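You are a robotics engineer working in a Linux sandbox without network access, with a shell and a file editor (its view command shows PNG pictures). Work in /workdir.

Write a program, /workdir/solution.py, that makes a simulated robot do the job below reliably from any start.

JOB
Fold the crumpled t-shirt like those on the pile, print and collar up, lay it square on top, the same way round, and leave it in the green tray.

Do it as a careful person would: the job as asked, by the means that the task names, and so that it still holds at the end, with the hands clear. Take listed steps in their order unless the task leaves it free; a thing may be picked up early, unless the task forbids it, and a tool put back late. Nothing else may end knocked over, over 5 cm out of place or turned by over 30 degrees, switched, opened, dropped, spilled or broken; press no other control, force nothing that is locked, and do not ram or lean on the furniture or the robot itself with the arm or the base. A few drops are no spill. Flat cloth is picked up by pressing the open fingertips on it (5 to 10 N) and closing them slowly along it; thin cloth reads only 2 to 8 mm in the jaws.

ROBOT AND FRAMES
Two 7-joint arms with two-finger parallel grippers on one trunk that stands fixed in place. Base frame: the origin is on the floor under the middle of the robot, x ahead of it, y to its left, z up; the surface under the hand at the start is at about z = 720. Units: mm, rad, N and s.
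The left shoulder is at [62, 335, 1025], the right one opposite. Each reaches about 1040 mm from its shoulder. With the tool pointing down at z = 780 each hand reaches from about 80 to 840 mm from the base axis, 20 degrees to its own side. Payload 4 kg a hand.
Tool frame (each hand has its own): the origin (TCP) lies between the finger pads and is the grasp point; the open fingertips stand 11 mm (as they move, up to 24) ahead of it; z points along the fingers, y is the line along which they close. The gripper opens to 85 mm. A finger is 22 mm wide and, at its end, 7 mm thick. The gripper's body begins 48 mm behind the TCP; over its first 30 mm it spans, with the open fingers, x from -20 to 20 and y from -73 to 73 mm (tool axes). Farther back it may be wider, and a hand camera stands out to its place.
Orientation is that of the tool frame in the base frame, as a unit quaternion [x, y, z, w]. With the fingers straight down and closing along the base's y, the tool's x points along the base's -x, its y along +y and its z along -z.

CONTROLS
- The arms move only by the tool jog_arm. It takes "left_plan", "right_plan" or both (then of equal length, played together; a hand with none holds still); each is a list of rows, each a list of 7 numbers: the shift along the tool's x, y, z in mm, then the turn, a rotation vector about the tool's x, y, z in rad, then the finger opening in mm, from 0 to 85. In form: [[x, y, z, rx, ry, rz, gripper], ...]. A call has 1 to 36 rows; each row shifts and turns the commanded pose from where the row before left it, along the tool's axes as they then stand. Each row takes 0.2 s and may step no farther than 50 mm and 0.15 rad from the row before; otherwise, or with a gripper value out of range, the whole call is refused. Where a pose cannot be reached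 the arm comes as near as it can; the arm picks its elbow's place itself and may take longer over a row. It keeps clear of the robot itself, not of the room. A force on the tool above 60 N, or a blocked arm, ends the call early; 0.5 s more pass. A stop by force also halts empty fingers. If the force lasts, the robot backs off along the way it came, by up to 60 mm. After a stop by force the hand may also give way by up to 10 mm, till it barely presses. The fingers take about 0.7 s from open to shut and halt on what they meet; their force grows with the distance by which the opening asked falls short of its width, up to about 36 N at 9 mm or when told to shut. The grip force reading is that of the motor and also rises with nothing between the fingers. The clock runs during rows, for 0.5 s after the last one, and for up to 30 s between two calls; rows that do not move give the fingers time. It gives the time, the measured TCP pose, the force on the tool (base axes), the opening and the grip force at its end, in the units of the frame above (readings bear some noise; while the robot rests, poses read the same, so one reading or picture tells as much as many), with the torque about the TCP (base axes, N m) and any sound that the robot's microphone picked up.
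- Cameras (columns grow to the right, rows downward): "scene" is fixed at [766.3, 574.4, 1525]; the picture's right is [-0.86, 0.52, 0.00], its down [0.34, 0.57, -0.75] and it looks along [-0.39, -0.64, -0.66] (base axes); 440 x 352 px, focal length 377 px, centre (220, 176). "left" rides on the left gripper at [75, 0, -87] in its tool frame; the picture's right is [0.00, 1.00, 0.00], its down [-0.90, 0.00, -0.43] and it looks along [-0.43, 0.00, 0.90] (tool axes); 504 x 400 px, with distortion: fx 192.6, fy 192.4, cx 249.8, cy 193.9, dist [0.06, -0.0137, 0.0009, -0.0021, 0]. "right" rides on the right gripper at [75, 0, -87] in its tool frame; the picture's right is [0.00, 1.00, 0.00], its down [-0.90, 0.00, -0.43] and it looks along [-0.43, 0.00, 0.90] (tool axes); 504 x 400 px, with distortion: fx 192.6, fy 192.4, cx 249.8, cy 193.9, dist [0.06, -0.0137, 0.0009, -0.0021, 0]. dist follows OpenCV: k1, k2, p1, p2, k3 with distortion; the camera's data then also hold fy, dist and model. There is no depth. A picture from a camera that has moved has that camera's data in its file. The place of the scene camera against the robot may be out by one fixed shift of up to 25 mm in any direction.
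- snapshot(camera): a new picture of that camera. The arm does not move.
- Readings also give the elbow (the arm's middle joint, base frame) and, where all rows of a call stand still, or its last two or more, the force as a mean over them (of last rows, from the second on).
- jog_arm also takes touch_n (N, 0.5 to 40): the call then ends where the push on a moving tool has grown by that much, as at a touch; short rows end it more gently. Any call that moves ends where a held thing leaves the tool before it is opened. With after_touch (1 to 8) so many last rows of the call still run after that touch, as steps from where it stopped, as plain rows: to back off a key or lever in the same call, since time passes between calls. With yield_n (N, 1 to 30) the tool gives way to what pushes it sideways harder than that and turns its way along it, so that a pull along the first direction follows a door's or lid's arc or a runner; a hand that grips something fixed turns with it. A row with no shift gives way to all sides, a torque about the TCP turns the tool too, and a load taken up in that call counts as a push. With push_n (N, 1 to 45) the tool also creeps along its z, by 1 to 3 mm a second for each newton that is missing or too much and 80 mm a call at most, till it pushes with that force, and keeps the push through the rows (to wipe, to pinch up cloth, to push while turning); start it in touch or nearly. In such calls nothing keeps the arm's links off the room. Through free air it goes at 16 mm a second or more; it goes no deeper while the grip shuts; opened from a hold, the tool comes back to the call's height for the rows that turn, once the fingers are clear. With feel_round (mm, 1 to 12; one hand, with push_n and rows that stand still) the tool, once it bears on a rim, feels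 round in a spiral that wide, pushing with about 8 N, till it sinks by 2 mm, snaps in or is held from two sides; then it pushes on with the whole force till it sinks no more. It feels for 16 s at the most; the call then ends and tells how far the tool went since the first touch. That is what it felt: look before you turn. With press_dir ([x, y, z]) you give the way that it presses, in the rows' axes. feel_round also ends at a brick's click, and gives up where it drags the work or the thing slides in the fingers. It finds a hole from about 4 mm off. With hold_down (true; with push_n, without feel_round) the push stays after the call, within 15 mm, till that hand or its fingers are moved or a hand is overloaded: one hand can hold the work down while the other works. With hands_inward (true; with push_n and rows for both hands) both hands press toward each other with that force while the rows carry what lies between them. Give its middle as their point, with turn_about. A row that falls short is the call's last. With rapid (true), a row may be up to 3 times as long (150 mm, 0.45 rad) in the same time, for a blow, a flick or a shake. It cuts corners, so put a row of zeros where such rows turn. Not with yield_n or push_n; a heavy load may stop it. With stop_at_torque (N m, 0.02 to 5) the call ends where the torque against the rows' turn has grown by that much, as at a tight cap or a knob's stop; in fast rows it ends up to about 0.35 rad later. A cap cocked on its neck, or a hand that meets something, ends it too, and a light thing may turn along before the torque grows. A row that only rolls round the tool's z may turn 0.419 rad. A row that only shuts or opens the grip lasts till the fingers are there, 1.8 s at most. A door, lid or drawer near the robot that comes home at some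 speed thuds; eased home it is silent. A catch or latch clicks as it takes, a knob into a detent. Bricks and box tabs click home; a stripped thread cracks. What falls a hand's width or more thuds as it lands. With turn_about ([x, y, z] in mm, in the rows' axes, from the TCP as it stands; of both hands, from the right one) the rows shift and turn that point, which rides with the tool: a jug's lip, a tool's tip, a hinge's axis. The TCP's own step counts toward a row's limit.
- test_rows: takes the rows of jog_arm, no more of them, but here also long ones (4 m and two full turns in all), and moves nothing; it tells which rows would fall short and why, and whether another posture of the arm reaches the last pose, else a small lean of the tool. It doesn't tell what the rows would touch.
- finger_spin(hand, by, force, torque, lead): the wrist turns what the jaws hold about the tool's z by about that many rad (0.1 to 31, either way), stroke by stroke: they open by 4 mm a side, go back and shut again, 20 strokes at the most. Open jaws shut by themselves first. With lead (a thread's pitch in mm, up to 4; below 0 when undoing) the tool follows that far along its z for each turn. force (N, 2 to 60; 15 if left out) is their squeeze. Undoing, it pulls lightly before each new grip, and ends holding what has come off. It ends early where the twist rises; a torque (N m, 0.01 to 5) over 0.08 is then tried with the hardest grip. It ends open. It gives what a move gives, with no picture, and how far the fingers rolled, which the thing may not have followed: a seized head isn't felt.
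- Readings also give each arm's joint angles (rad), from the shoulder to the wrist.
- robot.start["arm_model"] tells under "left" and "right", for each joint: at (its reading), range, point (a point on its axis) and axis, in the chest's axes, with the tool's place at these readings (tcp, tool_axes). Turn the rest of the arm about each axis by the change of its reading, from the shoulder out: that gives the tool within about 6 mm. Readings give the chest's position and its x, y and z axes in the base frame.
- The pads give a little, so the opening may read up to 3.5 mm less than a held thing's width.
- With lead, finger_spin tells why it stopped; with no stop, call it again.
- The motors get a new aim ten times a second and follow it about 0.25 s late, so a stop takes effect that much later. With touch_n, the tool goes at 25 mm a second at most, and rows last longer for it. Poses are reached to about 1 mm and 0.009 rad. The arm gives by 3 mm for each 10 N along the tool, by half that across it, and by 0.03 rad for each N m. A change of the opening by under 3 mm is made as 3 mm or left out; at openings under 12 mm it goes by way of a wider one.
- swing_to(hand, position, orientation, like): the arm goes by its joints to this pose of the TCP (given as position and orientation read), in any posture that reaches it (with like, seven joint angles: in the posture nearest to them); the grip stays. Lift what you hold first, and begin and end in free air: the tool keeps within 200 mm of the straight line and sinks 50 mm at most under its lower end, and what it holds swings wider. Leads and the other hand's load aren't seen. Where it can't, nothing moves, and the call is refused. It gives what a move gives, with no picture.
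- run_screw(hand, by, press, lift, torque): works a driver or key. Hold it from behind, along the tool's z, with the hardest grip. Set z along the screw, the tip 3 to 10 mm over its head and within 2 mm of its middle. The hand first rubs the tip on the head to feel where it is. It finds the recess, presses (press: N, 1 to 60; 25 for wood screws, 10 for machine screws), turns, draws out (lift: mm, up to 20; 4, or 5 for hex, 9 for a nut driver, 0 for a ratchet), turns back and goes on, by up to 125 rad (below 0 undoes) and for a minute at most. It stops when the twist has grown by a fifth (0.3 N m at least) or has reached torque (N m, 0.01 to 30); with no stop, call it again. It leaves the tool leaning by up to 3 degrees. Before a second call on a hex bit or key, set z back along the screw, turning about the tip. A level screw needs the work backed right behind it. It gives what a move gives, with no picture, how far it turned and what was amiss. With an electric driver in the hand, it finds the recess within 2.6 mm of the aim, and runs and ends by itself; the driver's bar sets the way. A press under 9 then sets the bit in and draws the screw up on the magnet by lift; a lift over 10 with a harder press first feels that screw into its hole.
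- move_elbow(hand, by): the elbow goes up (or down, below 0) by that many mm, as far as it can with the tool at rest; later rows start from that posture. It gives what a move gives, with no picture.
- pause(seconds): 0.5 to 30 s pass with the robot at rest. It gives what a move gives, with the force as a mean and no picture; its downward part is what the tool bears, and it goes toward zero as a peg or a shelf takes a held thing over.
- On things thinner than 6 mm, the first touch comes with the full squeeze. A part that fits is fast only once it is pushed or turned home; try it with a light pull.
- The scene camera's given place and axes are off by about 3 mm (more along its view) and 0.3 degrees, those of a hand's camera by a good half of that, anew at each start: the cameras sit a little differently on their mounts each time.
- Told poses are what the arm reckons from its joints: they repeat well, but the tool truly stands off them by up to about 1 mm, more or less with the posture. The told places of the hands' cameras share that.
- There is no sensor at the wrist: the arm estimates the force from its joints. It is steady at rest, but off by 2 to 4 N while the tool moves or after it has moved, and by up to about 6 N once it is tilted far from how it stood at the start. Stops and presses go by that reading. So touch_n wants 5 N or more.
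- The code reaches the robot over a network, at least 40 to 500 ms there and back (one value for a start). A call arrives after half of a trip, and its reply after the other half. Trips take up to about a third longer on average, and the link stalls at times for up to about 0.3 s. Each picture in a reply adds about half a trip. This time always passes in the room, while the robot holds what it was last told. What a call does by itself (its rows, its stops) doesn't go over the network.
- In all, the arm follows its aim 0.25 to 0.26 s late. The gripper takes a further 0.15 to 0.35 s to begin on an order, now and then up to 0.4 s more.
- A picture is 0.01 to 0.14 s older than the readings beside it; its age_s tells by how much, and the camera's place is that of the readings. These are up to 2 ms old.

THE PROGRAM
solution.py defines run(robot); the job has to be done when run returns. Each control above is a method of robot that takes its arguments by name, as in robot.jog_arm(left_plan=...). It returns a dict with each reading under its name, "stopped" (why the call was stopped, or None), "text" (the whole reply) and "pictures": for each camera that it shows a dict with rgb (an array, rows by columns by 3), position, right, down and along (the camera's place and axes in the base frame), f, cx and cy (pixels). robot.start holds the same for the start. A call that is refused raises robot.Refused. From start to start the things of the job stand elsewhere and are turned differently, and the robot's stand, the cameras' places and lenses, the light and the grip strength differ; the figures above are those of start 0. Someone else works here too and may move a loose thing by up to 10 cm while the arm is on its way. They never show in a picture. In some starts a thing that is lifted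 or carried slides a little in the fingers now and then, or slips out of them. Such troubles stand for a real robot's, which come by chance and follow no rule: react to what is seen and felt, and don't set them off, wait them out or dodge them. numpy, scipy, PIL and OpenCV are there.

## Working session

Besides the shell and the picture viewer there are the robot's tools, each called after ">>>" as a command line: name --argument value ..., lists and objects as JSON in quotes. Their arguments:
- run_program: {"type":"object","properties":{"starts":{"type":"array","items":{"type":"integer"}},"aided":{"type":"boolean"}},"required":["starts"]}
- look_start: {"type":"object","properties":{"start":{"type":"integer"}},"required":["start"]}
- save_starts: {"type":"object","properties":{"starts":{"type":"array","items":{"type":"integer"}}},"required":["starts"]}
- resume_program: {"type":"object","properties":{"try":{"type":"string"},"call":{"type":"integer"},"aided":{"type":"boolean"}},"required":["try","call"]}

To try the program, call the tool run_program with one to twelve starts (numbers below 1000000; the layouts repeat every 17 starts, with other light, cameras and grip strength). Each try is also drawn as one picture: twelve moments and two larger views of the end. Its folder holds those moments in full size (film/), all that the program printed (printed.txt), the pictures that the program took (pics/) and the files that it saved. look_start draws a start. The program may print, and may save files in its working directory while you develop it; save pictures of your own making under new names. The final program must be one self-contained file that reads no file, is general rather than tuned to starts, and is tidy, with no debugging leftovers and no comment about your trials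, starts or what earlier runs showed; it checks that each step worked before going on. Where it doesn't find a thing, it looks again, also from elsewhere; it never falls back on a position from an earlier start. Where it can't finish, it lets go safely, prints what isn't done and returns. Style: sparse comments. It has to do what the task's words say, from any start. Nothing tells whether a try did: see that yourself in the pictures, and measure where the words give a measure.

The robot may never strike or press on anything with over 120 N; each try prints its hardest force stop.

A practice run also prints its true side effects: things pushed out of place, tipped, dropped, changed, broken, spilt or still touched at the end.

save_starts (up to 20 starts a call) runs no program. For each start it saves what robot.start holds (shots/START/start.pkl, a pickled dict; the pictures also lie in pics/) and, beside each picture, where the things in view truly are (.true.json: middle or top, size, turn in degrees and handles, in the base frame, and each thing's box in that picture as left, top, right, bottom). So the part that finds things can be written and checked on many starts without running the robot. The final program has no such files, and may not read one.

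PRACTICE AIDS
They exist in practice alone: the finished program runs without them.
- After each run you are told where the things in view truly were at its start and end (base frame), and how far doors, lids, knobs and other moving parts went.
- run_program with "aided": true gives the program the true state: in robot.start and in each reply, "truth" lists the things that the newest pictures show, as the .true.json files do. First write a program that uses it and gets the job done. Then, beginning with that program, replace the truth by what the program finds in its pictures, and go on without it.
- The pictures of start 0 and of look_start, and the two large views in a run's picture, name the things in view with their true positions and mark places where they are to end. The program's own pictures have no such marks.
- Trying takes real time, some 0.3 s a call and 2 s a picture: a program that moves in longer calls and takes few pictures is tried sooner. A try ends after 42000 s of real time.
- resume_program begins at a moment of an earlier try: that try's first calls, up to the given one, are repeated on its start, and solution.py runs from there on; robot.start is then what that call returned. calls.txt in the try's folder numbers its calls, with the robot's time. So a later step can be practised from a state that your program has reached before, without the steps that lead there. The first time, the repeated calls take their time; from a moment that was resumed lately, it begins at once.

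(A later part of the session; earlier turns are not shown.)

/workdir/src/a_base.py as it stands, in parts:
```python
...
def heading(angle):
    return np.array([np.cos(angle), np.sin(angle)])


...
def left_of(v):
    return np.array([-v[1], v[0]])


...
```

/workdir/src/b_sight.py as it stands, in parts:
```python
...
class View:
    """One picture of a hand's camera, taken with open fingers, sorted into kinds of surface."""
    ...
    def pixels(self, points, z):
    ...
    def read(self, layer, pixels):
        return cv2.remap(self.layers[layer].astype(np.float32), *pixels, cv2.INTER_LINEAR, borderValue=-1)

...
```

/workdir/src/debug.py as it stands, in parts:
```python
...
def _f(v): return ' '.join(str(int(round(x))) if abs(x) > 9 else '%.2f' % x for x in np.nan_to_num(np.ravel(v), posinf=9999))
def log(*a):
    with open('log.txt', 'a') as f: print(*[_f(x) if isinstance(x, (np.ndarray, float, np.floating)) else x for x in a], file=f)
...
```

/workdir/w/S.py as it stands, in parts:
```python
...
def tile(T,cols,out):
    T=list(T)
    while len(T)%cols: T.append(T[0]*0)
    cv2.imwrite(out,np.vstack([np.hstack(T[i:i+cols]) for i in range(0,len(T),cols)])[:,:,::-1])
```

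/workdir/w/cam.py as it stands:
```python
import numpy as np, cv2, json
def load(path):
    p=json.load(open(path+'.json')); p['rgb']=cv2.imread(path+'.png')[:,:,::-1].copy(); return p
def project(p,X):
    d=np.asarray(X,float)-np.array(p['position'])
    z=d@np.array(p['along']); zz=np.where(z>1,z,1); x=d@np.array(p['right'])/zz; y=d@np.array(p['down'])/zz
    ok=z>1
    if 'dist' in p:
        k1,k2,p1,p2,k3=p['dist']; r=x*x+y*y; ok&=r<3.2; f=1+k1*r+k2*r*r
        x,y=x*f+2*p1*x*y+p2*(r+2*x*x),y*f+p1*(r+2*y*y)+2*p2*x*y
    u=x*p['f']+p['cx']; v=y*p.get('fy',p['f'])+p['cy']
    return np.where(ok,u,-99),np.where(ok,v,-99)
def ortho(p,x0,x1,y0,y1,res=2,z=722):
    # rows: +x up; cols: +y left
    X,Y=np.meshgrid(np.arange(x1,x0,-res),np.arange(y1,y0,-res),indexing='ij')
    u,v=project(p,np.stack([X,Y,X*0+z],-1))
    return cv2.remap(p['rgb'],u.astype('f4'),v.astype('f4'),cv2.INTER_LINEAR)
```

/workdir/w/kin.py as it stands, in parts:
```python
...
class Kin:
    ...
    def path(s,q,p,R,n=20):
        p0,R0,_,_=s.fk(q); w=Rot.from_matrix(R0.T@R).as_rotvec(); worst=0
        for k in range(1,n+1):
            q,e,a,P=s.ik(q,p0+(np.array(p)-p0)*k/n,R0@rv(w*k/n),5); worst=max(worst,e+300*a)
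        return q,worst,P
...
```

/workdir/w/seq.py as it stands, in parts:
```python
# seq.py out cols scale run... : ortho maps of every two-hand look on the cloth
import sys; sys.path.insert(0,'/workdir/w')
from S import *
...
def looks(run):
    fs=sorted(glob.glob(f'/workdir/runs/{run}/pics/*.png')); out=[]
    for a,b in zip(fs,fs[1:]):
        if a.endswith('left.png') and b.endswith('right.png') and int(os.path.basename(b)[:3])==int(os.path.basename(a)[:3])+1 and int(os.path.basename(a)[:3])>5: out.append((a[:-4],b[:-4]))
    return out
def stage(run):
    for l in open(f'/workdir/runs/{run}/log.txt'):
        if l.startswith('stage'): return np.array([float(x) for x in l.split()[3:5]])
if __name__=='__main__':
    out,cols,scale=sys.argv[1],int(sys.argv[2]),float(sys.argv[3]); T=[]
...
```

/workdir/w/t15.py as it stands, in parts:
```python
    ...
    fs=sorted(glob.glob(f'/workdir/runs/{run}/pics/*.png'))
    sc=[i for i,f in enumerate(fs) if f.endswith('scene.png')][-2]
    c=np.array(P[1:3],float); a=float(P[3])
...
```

```bash
cd /workdir; grep -h '^    >' runs/010_*/log.txt | sed 's/[0-9.]\+/N/g' | sort | uniq -c | sort -rn | head -20; python3 - <<'EOF'
import re,glob
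import numpy as np
for f in sorted(glob.glob('runs/010_*/log.txt')):
    F=[];E=[];el=[]
    for l in open(f):
        if l.startswith(' . t'):
            for m in re.finditer(r' e(\d+) F(-?\d+),(-?\d+),(-?\d+) w\S+ g\S+ el(\d+)',l):
                E.append(int(m[1]));F.append(np.linalg.norm([int(m[i]) for i in (2,3,4)]));el.append(int(m[5]))
    real=sum(float(m[1]) for m in re.finditer(r' r(\d+) n',open(f).read()))
    print(f,'maxF',np.sort(F)[-3:].round(),'maxE',np.sort(E)[-3:],'el',np.sort(el)[-3:],'real',real)
EOF
grep -h pinched runs/010_*/log.txt | awk '{n=(NF-1)/2; for(i=2;i<2+n;i++) print $i}' | sort -n | uniq -c | head -8; grep -hE "SWING" runs/010_*/log.txt | wc -l; grep -h '^SHIRT' runs/010_*/log.txt | cut -c1-170
```

```text
runs/010_start68/log.txt maxF [10. 13. 13.] maxE [5 8 9] el [146 180 204] real 4724.0
runs/010_start69/log.txt maxF [10. 11. 15.] maxE [5 6 8] el [289 289 289] real 3732.0
runs/010_start70/log.txt maxF [ 9. 11. 13.] maxE [6 6 7] el [165 166 177] real 4303.0
runs/010_start71/log.txt maxF [15. 16. 16.] maxE [6 7 9] el [335 337 376] real 4427.0
runs/010_start73/log.txt maxF [11. 13. 13.] maxE [6 6 8] el [177 178 178] real 4666.0
runs/010_start74/log.txt maxF [11. 12. 13.] maxE [6 7 8] el [150 155 370] real 4642.0
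runs/010_start76/log.txt maxF [10. 12. 14.] maxE [6 9 9] el [166 230 272] real 5320.0
runs/010_start78/log.txt maxF [ 7. 10. 10.] maxE [7 7 9] el [203 262 263] real 4738.0
runs/010_start79/log.txt maxF [12. 13. 14.] maxE [5 7 7] el [157 196 234] real 4095.0
runs/010_start80/log.txt maxF [11. 11. 12.] maxE [5 8 8] el [107 192 239] real 4867.0
runs/010_start81/log.txt maxF [ 9. 10. 10.] maxE [7 8 9] el [218 227 337] real 5012.0
runs/010_start83/log.txt maxF [10. 12. 14.] maxE [6 7 8] el [157 179 194] real 4533.0
      1 1.60
      7 1.90
      3 2.00
      2 2.20
     12 2.30
     12 2.40
      2 2.50
      3 2.60
0
SHIRT 0.36 547 0.03 1.72 flaw 201 wr 42 area 55028 bar None hem 188 shoulders 38 sleeves 143
SHIRT 0.81 536 -8.03 2.48 flaw 178 wr 29 area 89212 bar 453 54 hem 165 shoulders 2.10 sleeves 8.98
SHIRT 0.84 490 37 1.67 flaw 11 wr 15 area 111028 bar None hem 5.91 shoulders 5.17 sleeves 58
SHIRT 0.90 455 1.83 1.60 flaw 13 wr 3.45 area 118228 bar None hem 4.04 shoulders 3.32 sleeves 32
SHIRT 0.34 593 33 -2.91 flaw 264 wr 159 area 49524 bar 457 18 hem 250 shoulders 9 sleeves 79
SHIRT 0.69 523 12 0.07 flaw 117 wr 25 area 85708 bar None hem 2.27 shoulders 81 sleeves 6.31
SHIRT 0.87 464 24 1.58 flaw 6.19 wr 1.98 area 113336 bar None hem 2.49 shoulders 2.64 sleeves 41
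SHIRT 0.36 441 -103 -2.64 flaw 196 wr 47 area 47976 bar None hem 100 shoulders 193 sleeves 160
SHIRT 0.78 558 -115 -2.63 flaw 174 wr 54 area 89300 bar 466 -172 hem 160 shoulders 4.30 sleeves 6.95
SHIRT 0.82 496 -88 1.41 flaw 10 wr 11 area 112476 bar None hem 3.66 shoulders 3.73 sleeves 30
SHIRT 0.94 481 -110 1.39 flaw 8.99 wr 2.71 area 118316 bar None hem 3.95 shoulders 2.24 sleeves 24
SHIRT 0.42 552 -60 2.97 flaw 214 wr 201 area 53948 bar None hem 201 shoulders 37 sleeves 13
SHIRT 0.74 517 -47 2.47 flaw 195 wr 33 area 83836 bar 431 17 hem 182 shoulders 4.38 sleeves 9
SHIRT 0.85 455 -22 1.67 flaw 10 wr 8.38 area 113380 bar None hem 3.80 shoulders 5.33 sleeves 33
SHIRT 0.88 447 -36 1.58 flaw 11 wr 3.07 area 115148 bar None hem 3.75 shoulders 5.02 sleeves 34
SHIRT 0.43 453 -75 -2.64 flaw 190 wr 47 area 54480 bar None hem 80 shoulders 181 sleeves 149
SHIRT 0.82 582 -91 -2.63 flaw 174 wr 54 area 89700 bar 490 -146 hem 160 shoulders 4.28 sleeves 6.75
SHIRT 0.80 523 -61 1.39 flaw 15 wr 14 area 110752 bar None hem 4.18 shoulders 2.87 sleeves 40
SHIRT 0.91 504 -85 1.41 flaw 12 wr 3.59 area 115612 bar None hem 3.73 shoulders 1.84 sleeves 23
SHIRT 0.37 596 28 0.53 flaw 140 wr 53 area 57148 bar None hem 90 shoulders 135 sleeves 168
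SHIRT 0.69 588 39 0.00 flaw 107 wr 43 area 92680 bar None hem 2.58 shoulders 68 sleeves 5.08
SHIRT 0.85 549 53 -1.53 flaw 10 wr 2.58 area 115408 bar None hem 4.22 shoulders 4.62 sleeves 21
SHIRT 0.42 448 2.41 -2.51 flaw 183 wr 48 area 54172 bar None hem 86 shoulders 180 sleeves 148
SHIRT 0.82 574 1.46 -2.46 flaw 175 wr 58 area 88332 bar 496 -72 hem 160 shoulders 2.58 sleeves 5.26
SHIRT 0.80 493 -25 -1.61 flaw 15 wr 13 area 111740 bar None hem 5.18 shoulders 5.26 sleeves 42
SHIRT 0.92 497 -1.04 -1.57 flaw 12 wr 3.47 area 119776 bar None hem 4.49 shoulders 1.78 sleeves 21
SHIRT 0.42 468 18 -0.20 flaw 271 wr 28 area 50824 bar None hem 258 shoulders 5.06 sleeves 27
SHIRT 0.80 631 5.04 -2.45 flaw 175 wr 49 area 87900 bar 550 -68 hem 160 shoulders 6.77 sleeves 4.93
SHIRT 0.61 562 -44 -1.61 flaw 75 wr 19 area 96792 bar None hem 2.40 shoulders 33 sleeves 40
SHIRT 0.86 559 2.16 -1.56 flaw 12 wr 2.88 area 113276 bar None hem 4.80 shoulders 3.23 sleeves 33
SHIRT 0.38 447 21 1.10 flaw 191 wr 28 area 57060 bar None hem 177 shoulders 59 sleeves 153
SHIRT 0.64 522 -17 0.04 flaw 115 wr 34 area 92776 bar None hem 3.44 shoulders 76 sleeves 6.13
SHIRT 0.85 485 0.32 -1.53 flaw 15 wr 3.84 area 118240 bar None hem 3.02 shoulders 3.31 sleeves 21
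SHIRT 0.36 558 3.25 3.08 flaw 234 wr 45 area 48184 bar None hem 220 shoulders 35 sleeves 10
SHIRT 0.80 552 8.73 -2.47 flaw 181 wr 82 area 85456 bar 468 -65 hem 167 shoulders 5.48 sleeves 4.44
SHIRT 0.75 489 29 1.62 flaw 13 wr 3.88 area 107840 bar None hem 8.26 shoulders 3.86 sleeves 52
SHIRT 0.88 467 -2.61 1.60 flaw 15 wr 2.85 area 114672 bar None hem 5.20 shoulders 2.87 sleeves 28
SHIRT 0.38 577 48 -1.37 flaw 220 wr 15 area 41952 bar None hem 208 shoulders 90 sleeves 189
SHIRT 0.47 775 46 2.46 flaw 211 wr 163 area 67528 bar None hem 198 shoulders 21 sleeves 31
SHIRT 0.40 567 57 -1.39 flaw 233 wr 13 area 39084 bar None hem 223 shoulders 95 sleeves 192
SHIRT 0.53 785 51 2.41 flaw 211 wr 163 area 68268 bar None hem 197 shoulders 10 sleeves 47
SHIRT 0.56 653 5.98 -1.29 flaw 51 wr 20 area 99108 bar None hem 4.15 shoulders 40 sleeves 42
SHIRT 0.85 649 65 -1.58 flaw 13 wr 1.92 area 112420 bar None hem 6.09 shoulders 3.00 sleeves 30
SHIRT 0.46 657 -126 2.93 flaw 233 wr 211 area 58068 bar 555 -112 hem 220 shoulders 30 sleeves 13
SHIRT 0.66 609 -120 -0.12 flaw 112 wr 32 area 88660 bar None hem 2.62 shoulders 75 sleeves 7.06
SHIRT 0.88 555 -100 1.38 flaw 10 wr 2.69 area 115328 bar None hem 3.62 shoulders 2.05 sleeves 31
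```

```bash
cd /workdir; cat > w/t19.py <<'EOF'
# stereo height maps of the pile before and after
import sys; sys.path.insert(0,'/workdir/w')
from seq import *
from S import _f
import time
def relief(views, spots, heights):
    scores=[]
    for z in heights:
        a,b=(v.read('light',v.pixels(spots,z)) for v in views)
        a,b=(cv2.GaussianBlur(x,(0,0),0.8)-cv2.GaussianBlur(x,(0,0),4) for x in (a,b))
        a,b=(x/np.sqrt(cv2.GaussianBlur(x*x,(0,0),3)+1e-6) for x in (a,b))
        scores.append(cv2.GaussianBlur(a*b,(0,0),6))
    scores=np.array(scores)
    return heights[scores.argmax(0)],scores.max(0)
def state(run):
    L=open(f'/workdir/runs/{run}/log.txt').read().split('\n')
    k=[i for i,l in enumerate(L) if l.startswith('STACKED')][0]
    P=[l.split() for l in L[:k] if l.startswith('pile')][-1]
    fs=sorted(glob.glob(f'/workdir/runs/{run}/pics/*.png'))
    sc=[i for i,f in enumerate(fs) if f.endswith('scene.png')][-2]
    return np.array(P[1:3],float),float(P[3]),[View(load(f[:-4])) for f in fs[sc-6:sc-4]],[View(load(f[:-4])) for f in fs[sc+1:sc+3]]
if __name__=='__main__':
  T=[]
  for run in sys.argv[2:]:
    c,a,before,after=state(run)
    s=np.arange(-120,120,1.5); u=heading(a); spots=c-s[:,None,None]*u-s[None,:,None]*left_of(u)
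    for views in (before,after):
        t=time.time(); H,S=relief(views,spots,np.arange(740,830,2.)); t=time.time()-t
        im=cv2.applyColorMap(np.clip((H-750)*255/60,0,255).astype('u1'),cv2.COLORMAP_TURBO)[:,:,::-1]
        im=cv2.resize(im,None,fx=1.4,fy=1.4); n=im.shape[0]/2; k=1.4/1.5
        cv2.rectangle(im,(int(n-86*k),int(n-93*k)),(int(n+86*k),int(n+93*k)),(255,255,255)); cv2.putText(im,run[4:],(3,14),0,.45,(255,255,255)); T.append(im)
        inner=(np.abs(s)<70)[:,None]&(np.abs(s)<62)[None]
        print(run,_f(np.percentile(H[inner],[1,5,50,95,99])),'score',_f(np.percentile(S[inner],[5,50])),'%.2f'%t)
  tile(T,6,sys.argv[1])
EOF
python3 w/t19.py w/a.png $(cd runs; ls -d 010_*)
```

```text
010_start68 758 760 764 766 768 score 0.60 0.73 0.09
010_start68 782 784 794 800 802 score 0.55 0.72 0.09
010_start69 758 760 762 766 766 score 0.55 0.73 0.09
010_start69 772 772 774 788 792 score 0.55 0.75 0.09
010_start70 756 756 760 762 780 score 0.61 0.75 0.09
010_start70 772 776 792 818 828 score 0.43 0.64 0.09
010_start71 758 760 762 766 768 score 0.62 0.73 0.09
010_start71 778 782 790 798 798 score 0.61 0.74 0.09
010_start73 758 758 762 766 766 score 0.63 0.75 0.09
010_start73 766 770 782 796 800 score 0.54 0.69 0.09
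010_start74 754 756 760 762 764 score 0.52 0.69 0.09
010_start74 774 778 790 794 794 score 0.59 0.77 0.09
010_start76 760 760 764 766 768 score 0.54 0.72 0.09
010_start76 784 784 790 796 798 score 0.62 0.76 0.09
010_start78 758 758 762 766 766 score 0.55 0.72 0.09
010_start78 774 776 788 798 800 score 0.62 0.79 0.09
010_start79 758 758 762 766 766 score 0.57 0.72 0.09
010_start79 782 784 790 794 796 score 0.64 0.78 0.09
010_start80 754 754 758 760 762 score 0.55 0.72 0.09
010_start80 780 782 786 792 794 score 0.59 0.74 0.09
010_start81 752 754 758 760 760 score 0.53 0.72 0.09
010_start81 774 776 788 814 816 score 0.53 0.71 0.09
010_start83 754 756 760 764 764 score 0.58 0.72 0.09
010_start83 768 770 776 782 784 score 0.50 0.76 0.09
```

View /workdir/w/a.png

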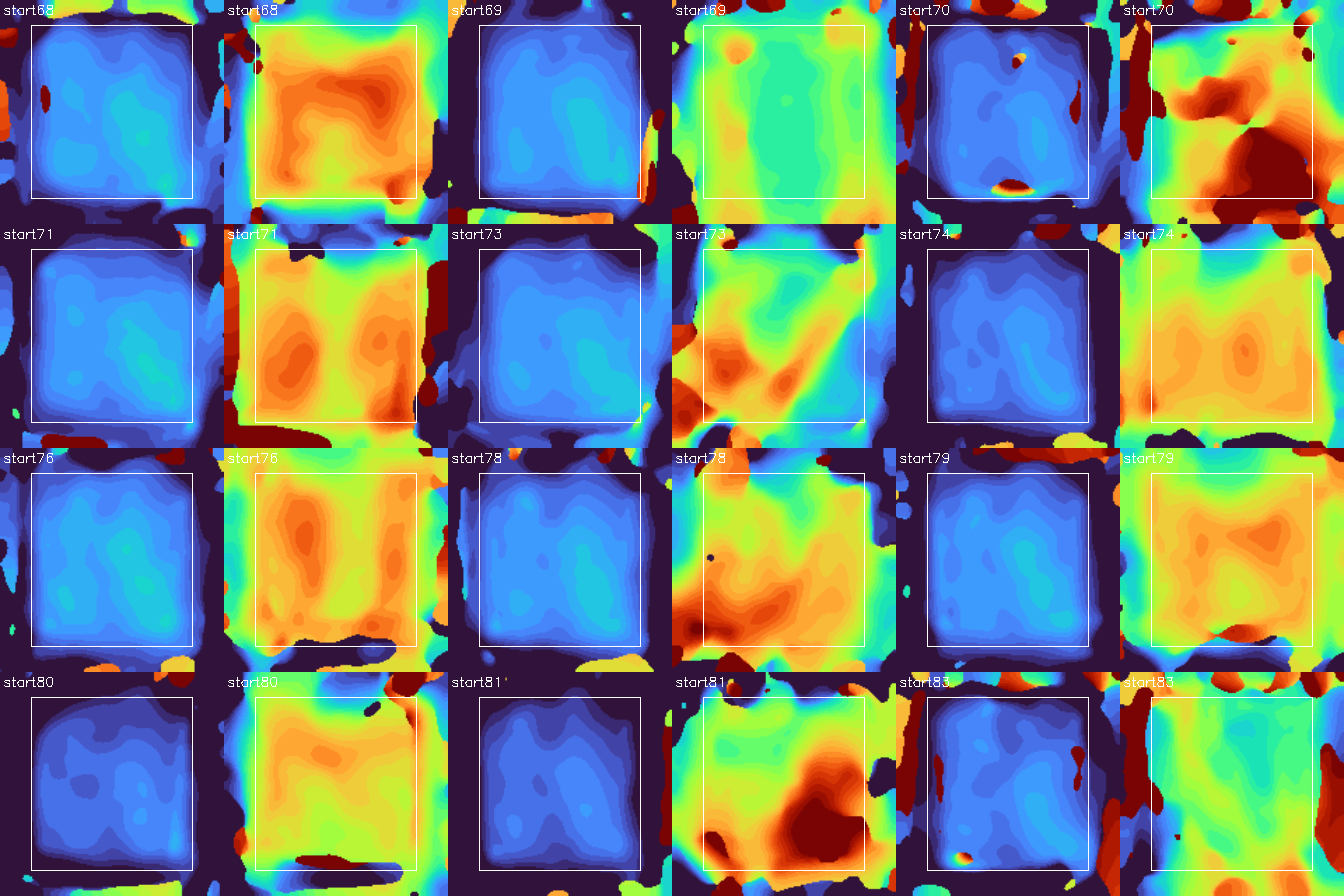

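```bash
cd /workdir; cat w/ed.py; cat build.py; cat w/mall.sh; wc -l w/mock.py; sed -n 1,200p w/mock.py
```

```text
def sub(f,a,b,n=1):
    s=open(f).read(); assert s.count(a)>=1,(f,a); open(f,'w').write(s.replace(a,b) if n==0 else s.replace(a,b,n))
def between(f,a,b,new):
    s=open(f).read(); i=s.index(a); j=s.index(b,i) if b else len(s); open(f,'w').write(s[:i]+new+s[j:])
A,B,C,D,E,G='src/a_base.py','src/b_sight.py','src/c_shirt.py','src/d_plan.py','src/e_job.py','src/debug.py'
import sys,re,glob
# build.py [final] [extra files]: joins src/[a-z]_*.py into solution.py; '#D' lines and debug.py only in debug builds
final='final' in sys.argv; files=[a for a in sys.argv[1:] if a.endswith('.py')] or sorted(glob.glob('src/[a-z]_*.py'))
s='\n\n'.join(open(f).read() for f in files)
if final: s=''.join(l for l in s.splitlines(True) if not l.rstrip().endswith('#D'))
else: s+=open('src/debug.py').read()
open('solution.py','w').write(s)
cd /workdir; export OMP_NUM_THREADS=1 OPENBLAS_NUM_THREADS=1
echo ${@:-$(seq 0 16)} | tr ' ' '\n' | xargs -P2 -I{} sh -c 'python3 w/mock.py {} > /tmp/mock{}.txt 2>&1'
for n in ${@:-$(seq 0 16)}; do grep -v 'MOCK short' /tmp/mock$n.txt | tail -4; echo "   short: $(grep -c 'MOCK short' /tmp/mock$n.txt)" $(grep -E '^(VARIANT|arrange|DOCK|stage|MOVE|TROUBLE|SWING)' /tmp/mock/$n/log.txt | cut -c1-50 | sed 's/MOVE //' | tr '\n' ',') ; done
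106 w/mock.py
# rough cloth + render mock: python3 w/mock.py LAYOUT...   (log and pictures in /tmp/mock/LAYOUT)
import sys,os,pickle,runpy,shutil,time,traceback; sys.path.insert(0,'/workdir/w')
import cv2, mock0, sv
from kin import *
from cam import project
from scipy.spatial import Delaunay
import scipy.sparse as sp
HALF=np.array([(-192,141),(29,143),(29,176),(86,222),(138,158),(160,119),(194,48),(183,0)],float); PAT=np.vstack([HALF*[1,-1],HALF[-2::-1]])
NEAR=[200,200,200,200,200,250,300,300,250,300,300,200,200,400,200,300,250]; LEFT=[700,900,400,1000,800,650,800,600,750,600,800,1000,600,700,800,600,650]
def rot(a): return np.array([[np.cos(a),np.sin(a)],[-np.sin(a),np.cos(a)]])
def rect(c,s,a): return c+np.array([[1,1],[1,-1],[-1,-1],[-1,1]])*np.array(s)/2@rot(a)
class Robot(mock0.Robot):
    def __init__(s,n):
        super().__init__(n); T=sv.truth(n+17); s.n=n; s.k=0; g=lambda k:[np.array(T[k]['centre'][:2]),T[k]['size'][:2],np.radians(T[k]['yaw'])]
        s.B,s.G,s.P=g('washing basket'),g('green tray'),g('folded yellow t-shirt1'); s.B0=(s.B[0].copy(),s.B[2]); s.G0=s.G[0].copy(); s.left=LEFT[n]
        pts=[a+(b-a)*t for a,b in zip(PAT,np.roll(PAT,-1,0)) for t in np.arange(0,1,1/np.ceil(np.linalg.norm(b-a)/20))]
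        ins=lambda p:cv2.pointPolygonTest(PAT.astype('f4'),(float(p[0]),float(p[1])),True)
        pts+=[p for p in [(x+10*(j%2),y) for j,y in enumerate(np.arange(-216,220,18)) for x in np.arange(-200,200,20)] if ins(p)>11]
        s.U=np.array(pts,float); s.T=np.array([t for t in Delaunay(s.U).simplices if ins(s.U[t].mean(0))>1]); N=len(s.U)
        D=np.linalg.norm(s.U[:,None]-s.U,axis=2); s.D=D; i,j=np.nonzero(np.triu((D>0)&(D<43))); s.i,s.j,s.L=i,j,D[i,j]; s.kk=np.where(s.L<27,1,.012)
        s.M=sp.csr_matrix((np.r_[np.ones(len(i)),-np.ones(len(i))],(np.r_[i,j],np.r_[np.arange(len(i)),np.arange(len(i))])),shape=(N,len(i)))
        s.X=np.c_[s.B[0]+(s.U*[.33,.42])@rot(s.B[2]),724+np.random.rand(N)*20]; s.V=s.X*0; s.land=np.zeros(N); s.held={}; s.bh=None; s.clock=0; s.cmd={'left':85,'right':85}
    def tip(s,h): p,R,_,_=s.K[h].fk(s.q[h]); return p+24*R[:,2],R
    def floor(s,X): return np.where((np.abs((X[:,:2]-s.P[0])@rot(s.P[2]).T)<[135,160]).all(1),765,721.)
    def step(s,goal,n=10):
        start={h:s.X[s.held[h]].copy() for h in s.held}
        for k in range(n):
            s.clock+=1; X0=s.X; X=X0+s.V*.8; X[:,2]-=1.6; F=s.floor(X0)
            for it in range(20):
                d=X[s.j]-X[s.i]; l=np.linalg.norm(d,axis=1)+1e-6; X=X+.25*(s.M@(d*((l-s.L)/l*np.where(l>s.L,np.maximum(s.kk,.25),s.kk))[:,None]))
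                for h,I in s.held.items():
                    a=start[h]+(goal[h]-start[h])*(k+1)/n; X[I]=a
                    v=X-a[0]; r=np.linalg.norm(v,axis=1)+1e-6; X-=v*(np.clip(r-s.D[I[0]]*1.02,0,None)/r)[:,None]
                on=X[:,2]<F; X[on,2]=F[on]; m=(X-X0)[on,:2]; r=np.linalg.norm(m,axis=1,keepdims=True)+1e-9; X[on,:2]-=m*np.minimum(1,.08/r)
            s.land[X[:,2]>F+8]=s.clock; s.V=X-X0; s.X=X
    def jog_arm(s,left_plan=None,right_plan=None,rapid=False,**kw):
        P={h:p for h,p in (('left',left_plan),('right',right_plan)) if p}; n=len(left_plan or right_plan); assert all(len(p)==n<=36 for p in P.values()); t=s.t
        for k in range(n):
            mock0.Robot.jog_arm(s,**{h+'_plan':[p[k]] for h,p in P.items()},rapid=rapid)
            for h,p in P.items():
                tip,R=s.tip(h); g=p[k][6]
                if g==0 and s.cmd[h]>0:
                    for O in (s.B,s.G):
                        loc=np.abs((tip[:2]-O[0])@rot(O[2]).T)-np.array(O[1])/2
                        if abs(loc.max())<10 and tip[2]<770: s.bh=((O[0]-tip[:2])@rot(np.arctan2(R[1,1],R[0,1])).T,O[2]-np.arctan2(R[1,1],R[0,1]),O,h)
                    if not s.bh and tip[2]<800:
                        r=np.linalg.norm(s.X[:,:2]-tip[:2],axis=1); I=np.argsort(r)[:max(2,(r<15).sum())]
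                        if r.min()<18: s.held[h]=I; s.off=getattr(s,'off',{}); s.off[h]=(s.X[I]-tip)*[1,1,0]@R
                if g>0:
                    if h in s.held:
                        if len(s.held)==2 and s.high>1000: s.snap=[s.U[I].mean(0) for I in s.held.values()]
                        del s.held[h]; s.settle=8
                    if s.bh and h==s.bh[3]: s.bh=None
                s.cmd[h]=g
                if s.bh and h==s.bh[3]:
                    a=np.arctan2(R[1,1],R[0,1]); c=tip[:2]+s.bh[0]@rot(a); O=s.bh[2]
                    da=a+s.bh[1]-O[2]
                    if np.linalg.norm(s.X[:,:2].mean(0)-O[0])<100: s.X[:,:2]=c+(s.X[:,:2]-O[0])@rot(da)
                    if O is s.G: s.P[0]=c+(s.P[0]-O[0])@rot(da); s.P[2]+=da
                    O[0],O[2]=c,a+s.bh[1]
            if s.held or getattr(s,'settle',0)>0:
                s.settle=getattr(s,'settle',0)-1; s.step({h:s.tip(h)[0]+s.off[h]@s.tip(h)[1].T for h in s.held})
            s.high=max(getattr(s,'high',0),s.X[:,2].max()) if s.held else getattr(s,'high',0)*(len(s.held)>0)
            gp=min(np.linalg.norm(a-b) for a in s.chain('left') for b in s.chain('right'))
            s.gp=min(getattr(s,'gp',999),gp)
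        s.t=t+.2*n+.7; return s.reply()
    def chain(s,h):
        p,R,P,_=s.K[h].fk(s.q[h]); J=[P[1],P[3],P[5],p-110*R[:,2]]; return [a+(b-a)*t for a,b in zip(J,J[1:]) for t in np.linspace(0,1,6)]
    def reply(s):
        L=super().reply()
        for h in s.K: L[h+'_width']=s.cmd[h] or (3 if h in s.held or s.bh else 0)
        return L
    def snapshot(s,camera):
        s.t+=.3; s.k+=1
        if getattr(s,'snap',None):
            a,b=s.snap; s.snap=None
            if abs(a[0]-b[0])<40 and abs(a[0])>120:
                Y=s.X[:,:2]-s.X[:,:2].mean(0); U=s.U-s.U.mean(0); u,_,vt=np.linalg.svd(U.T@Y); s.X=np.c_[U@(u@vt)+s.X[:,:2].mean(0),np.full(len(U),721.)]; s.V*=0
        if camera=='scene': return {'pictures':{'scene':None}}
        p,R,_,_=s.K[camera].fk(s.q[camera]); c=dict(s.start['pictures'][camera]); c.update(position=p+R@[75,0,-87],right=R[:,1],down=R@[-.902,0,-.431],along=R@[-.431,0,.902]); im=np.zeros((400,504,3),'u1'); im[:]=(150,75,65)
        def poly(Q,z,col,sub=1):
            Q=np.asarray(Q,float)
            if sub>1: Q=np.array([a+(b-a)*t for a,b in zip(Q,np.roll(Q,-1,0)) for t in np.arange(sub)/sub])
            u,v=project(c,Q if z is None else np.c_[Q,np.full(len(Q),z)])
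            if (u!=-99).all(): cv2.fillPoly(im,[(np.c_[u,v]*16).astype('i4')],col,cv2.LINE_8,4)
        for x in range(NEAR[s.n],1200,100):
            for y in np.arange(s.left,-1300,-100): poly(rect(np.array([x+50,y-50]),(101,101),0),720,(170,113,68))
        for o,col,top in ((s.B,(60,110,190),765),(s.G,(50,115,55),780)):
            for z in np.linspace(720,top,8): poly(rect(*o),z,col,6)
        pr=lambda c_,sz,col:poly(rect(s.P[0]+np.array(c_)@rot(s.P[2]),sz,s.P[2]),764,col,3)
        pr((0,0),(172,188),(205,172,65)); pr((0,10),(48,14),(80,80,120)); pr((0,-45),(50,8),(165,145,85)); pr((0,-65),(70,8),(165,145,85))
        X,T=s.X,s.T; nz=np.cross(X[T[:,1]]-X[T[:,0]],X[T[:,2]]-X[T[:,0]])[:,2]
        for k in np.argsort(s.land[T].mean(1)):
            a,b=s.U[T[k]].mean(0); col=(205,172,65)
            if nz[k]>0 and abs(b)<24 and 96<a<116: col=(80,80,120)
            if nz[k]>0 and abs(b)<34 and 25<a<60: col=(175,150,80)
            poly(X[T[k]]+[0,0,2],None,col)
        F=np.array([(0,400),(0,335),(50,288),(110,275),(172,222),(182,250),(155,305),(165,350),(200,325),(250,325),(250,400)]); cv2.fillPoly(im,[F],(20,15,15)); cv2.fillPoly(im,[F*[-1,1]+[498,0]],(20,15,15))
        c['rgb']=im; cv2.imwrite('%03d_%s.png'%(s.k,camera),im[:,:,::-1]); return {'stopped':None,'text':'','pictures':{camera:c}}
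if __name__=='__main__':
    for n in sys.argv[1:]:
        d='/tmp/mock/'+n; shutil.rmtree(d,True); os.makedirs(d); os.chdir(d); np.random.seed(int(n)); r=Robot(int(n)); t=time.time()
        try: runpy.run_path('/workdir/solution.py')['run'](r)
        except Exception: traceback.print_exc()
        loc=(r.X[:,:2]-r.P[0])@rot(r.P[2]).T
        print('layout',n,'sim',round(r.t),'real',round(time.time()-t),'cloth in pile frame',loc.min(0).round(),loc.max(0).round(),'gap',round(r.gp),'basket off',(r.B[0]-r.B0[0]).round(),(r.G[0]-r.G0).round(),'MB',__import__('resource').getrusage(0).ru_maxrss//1024,flush=True)
```

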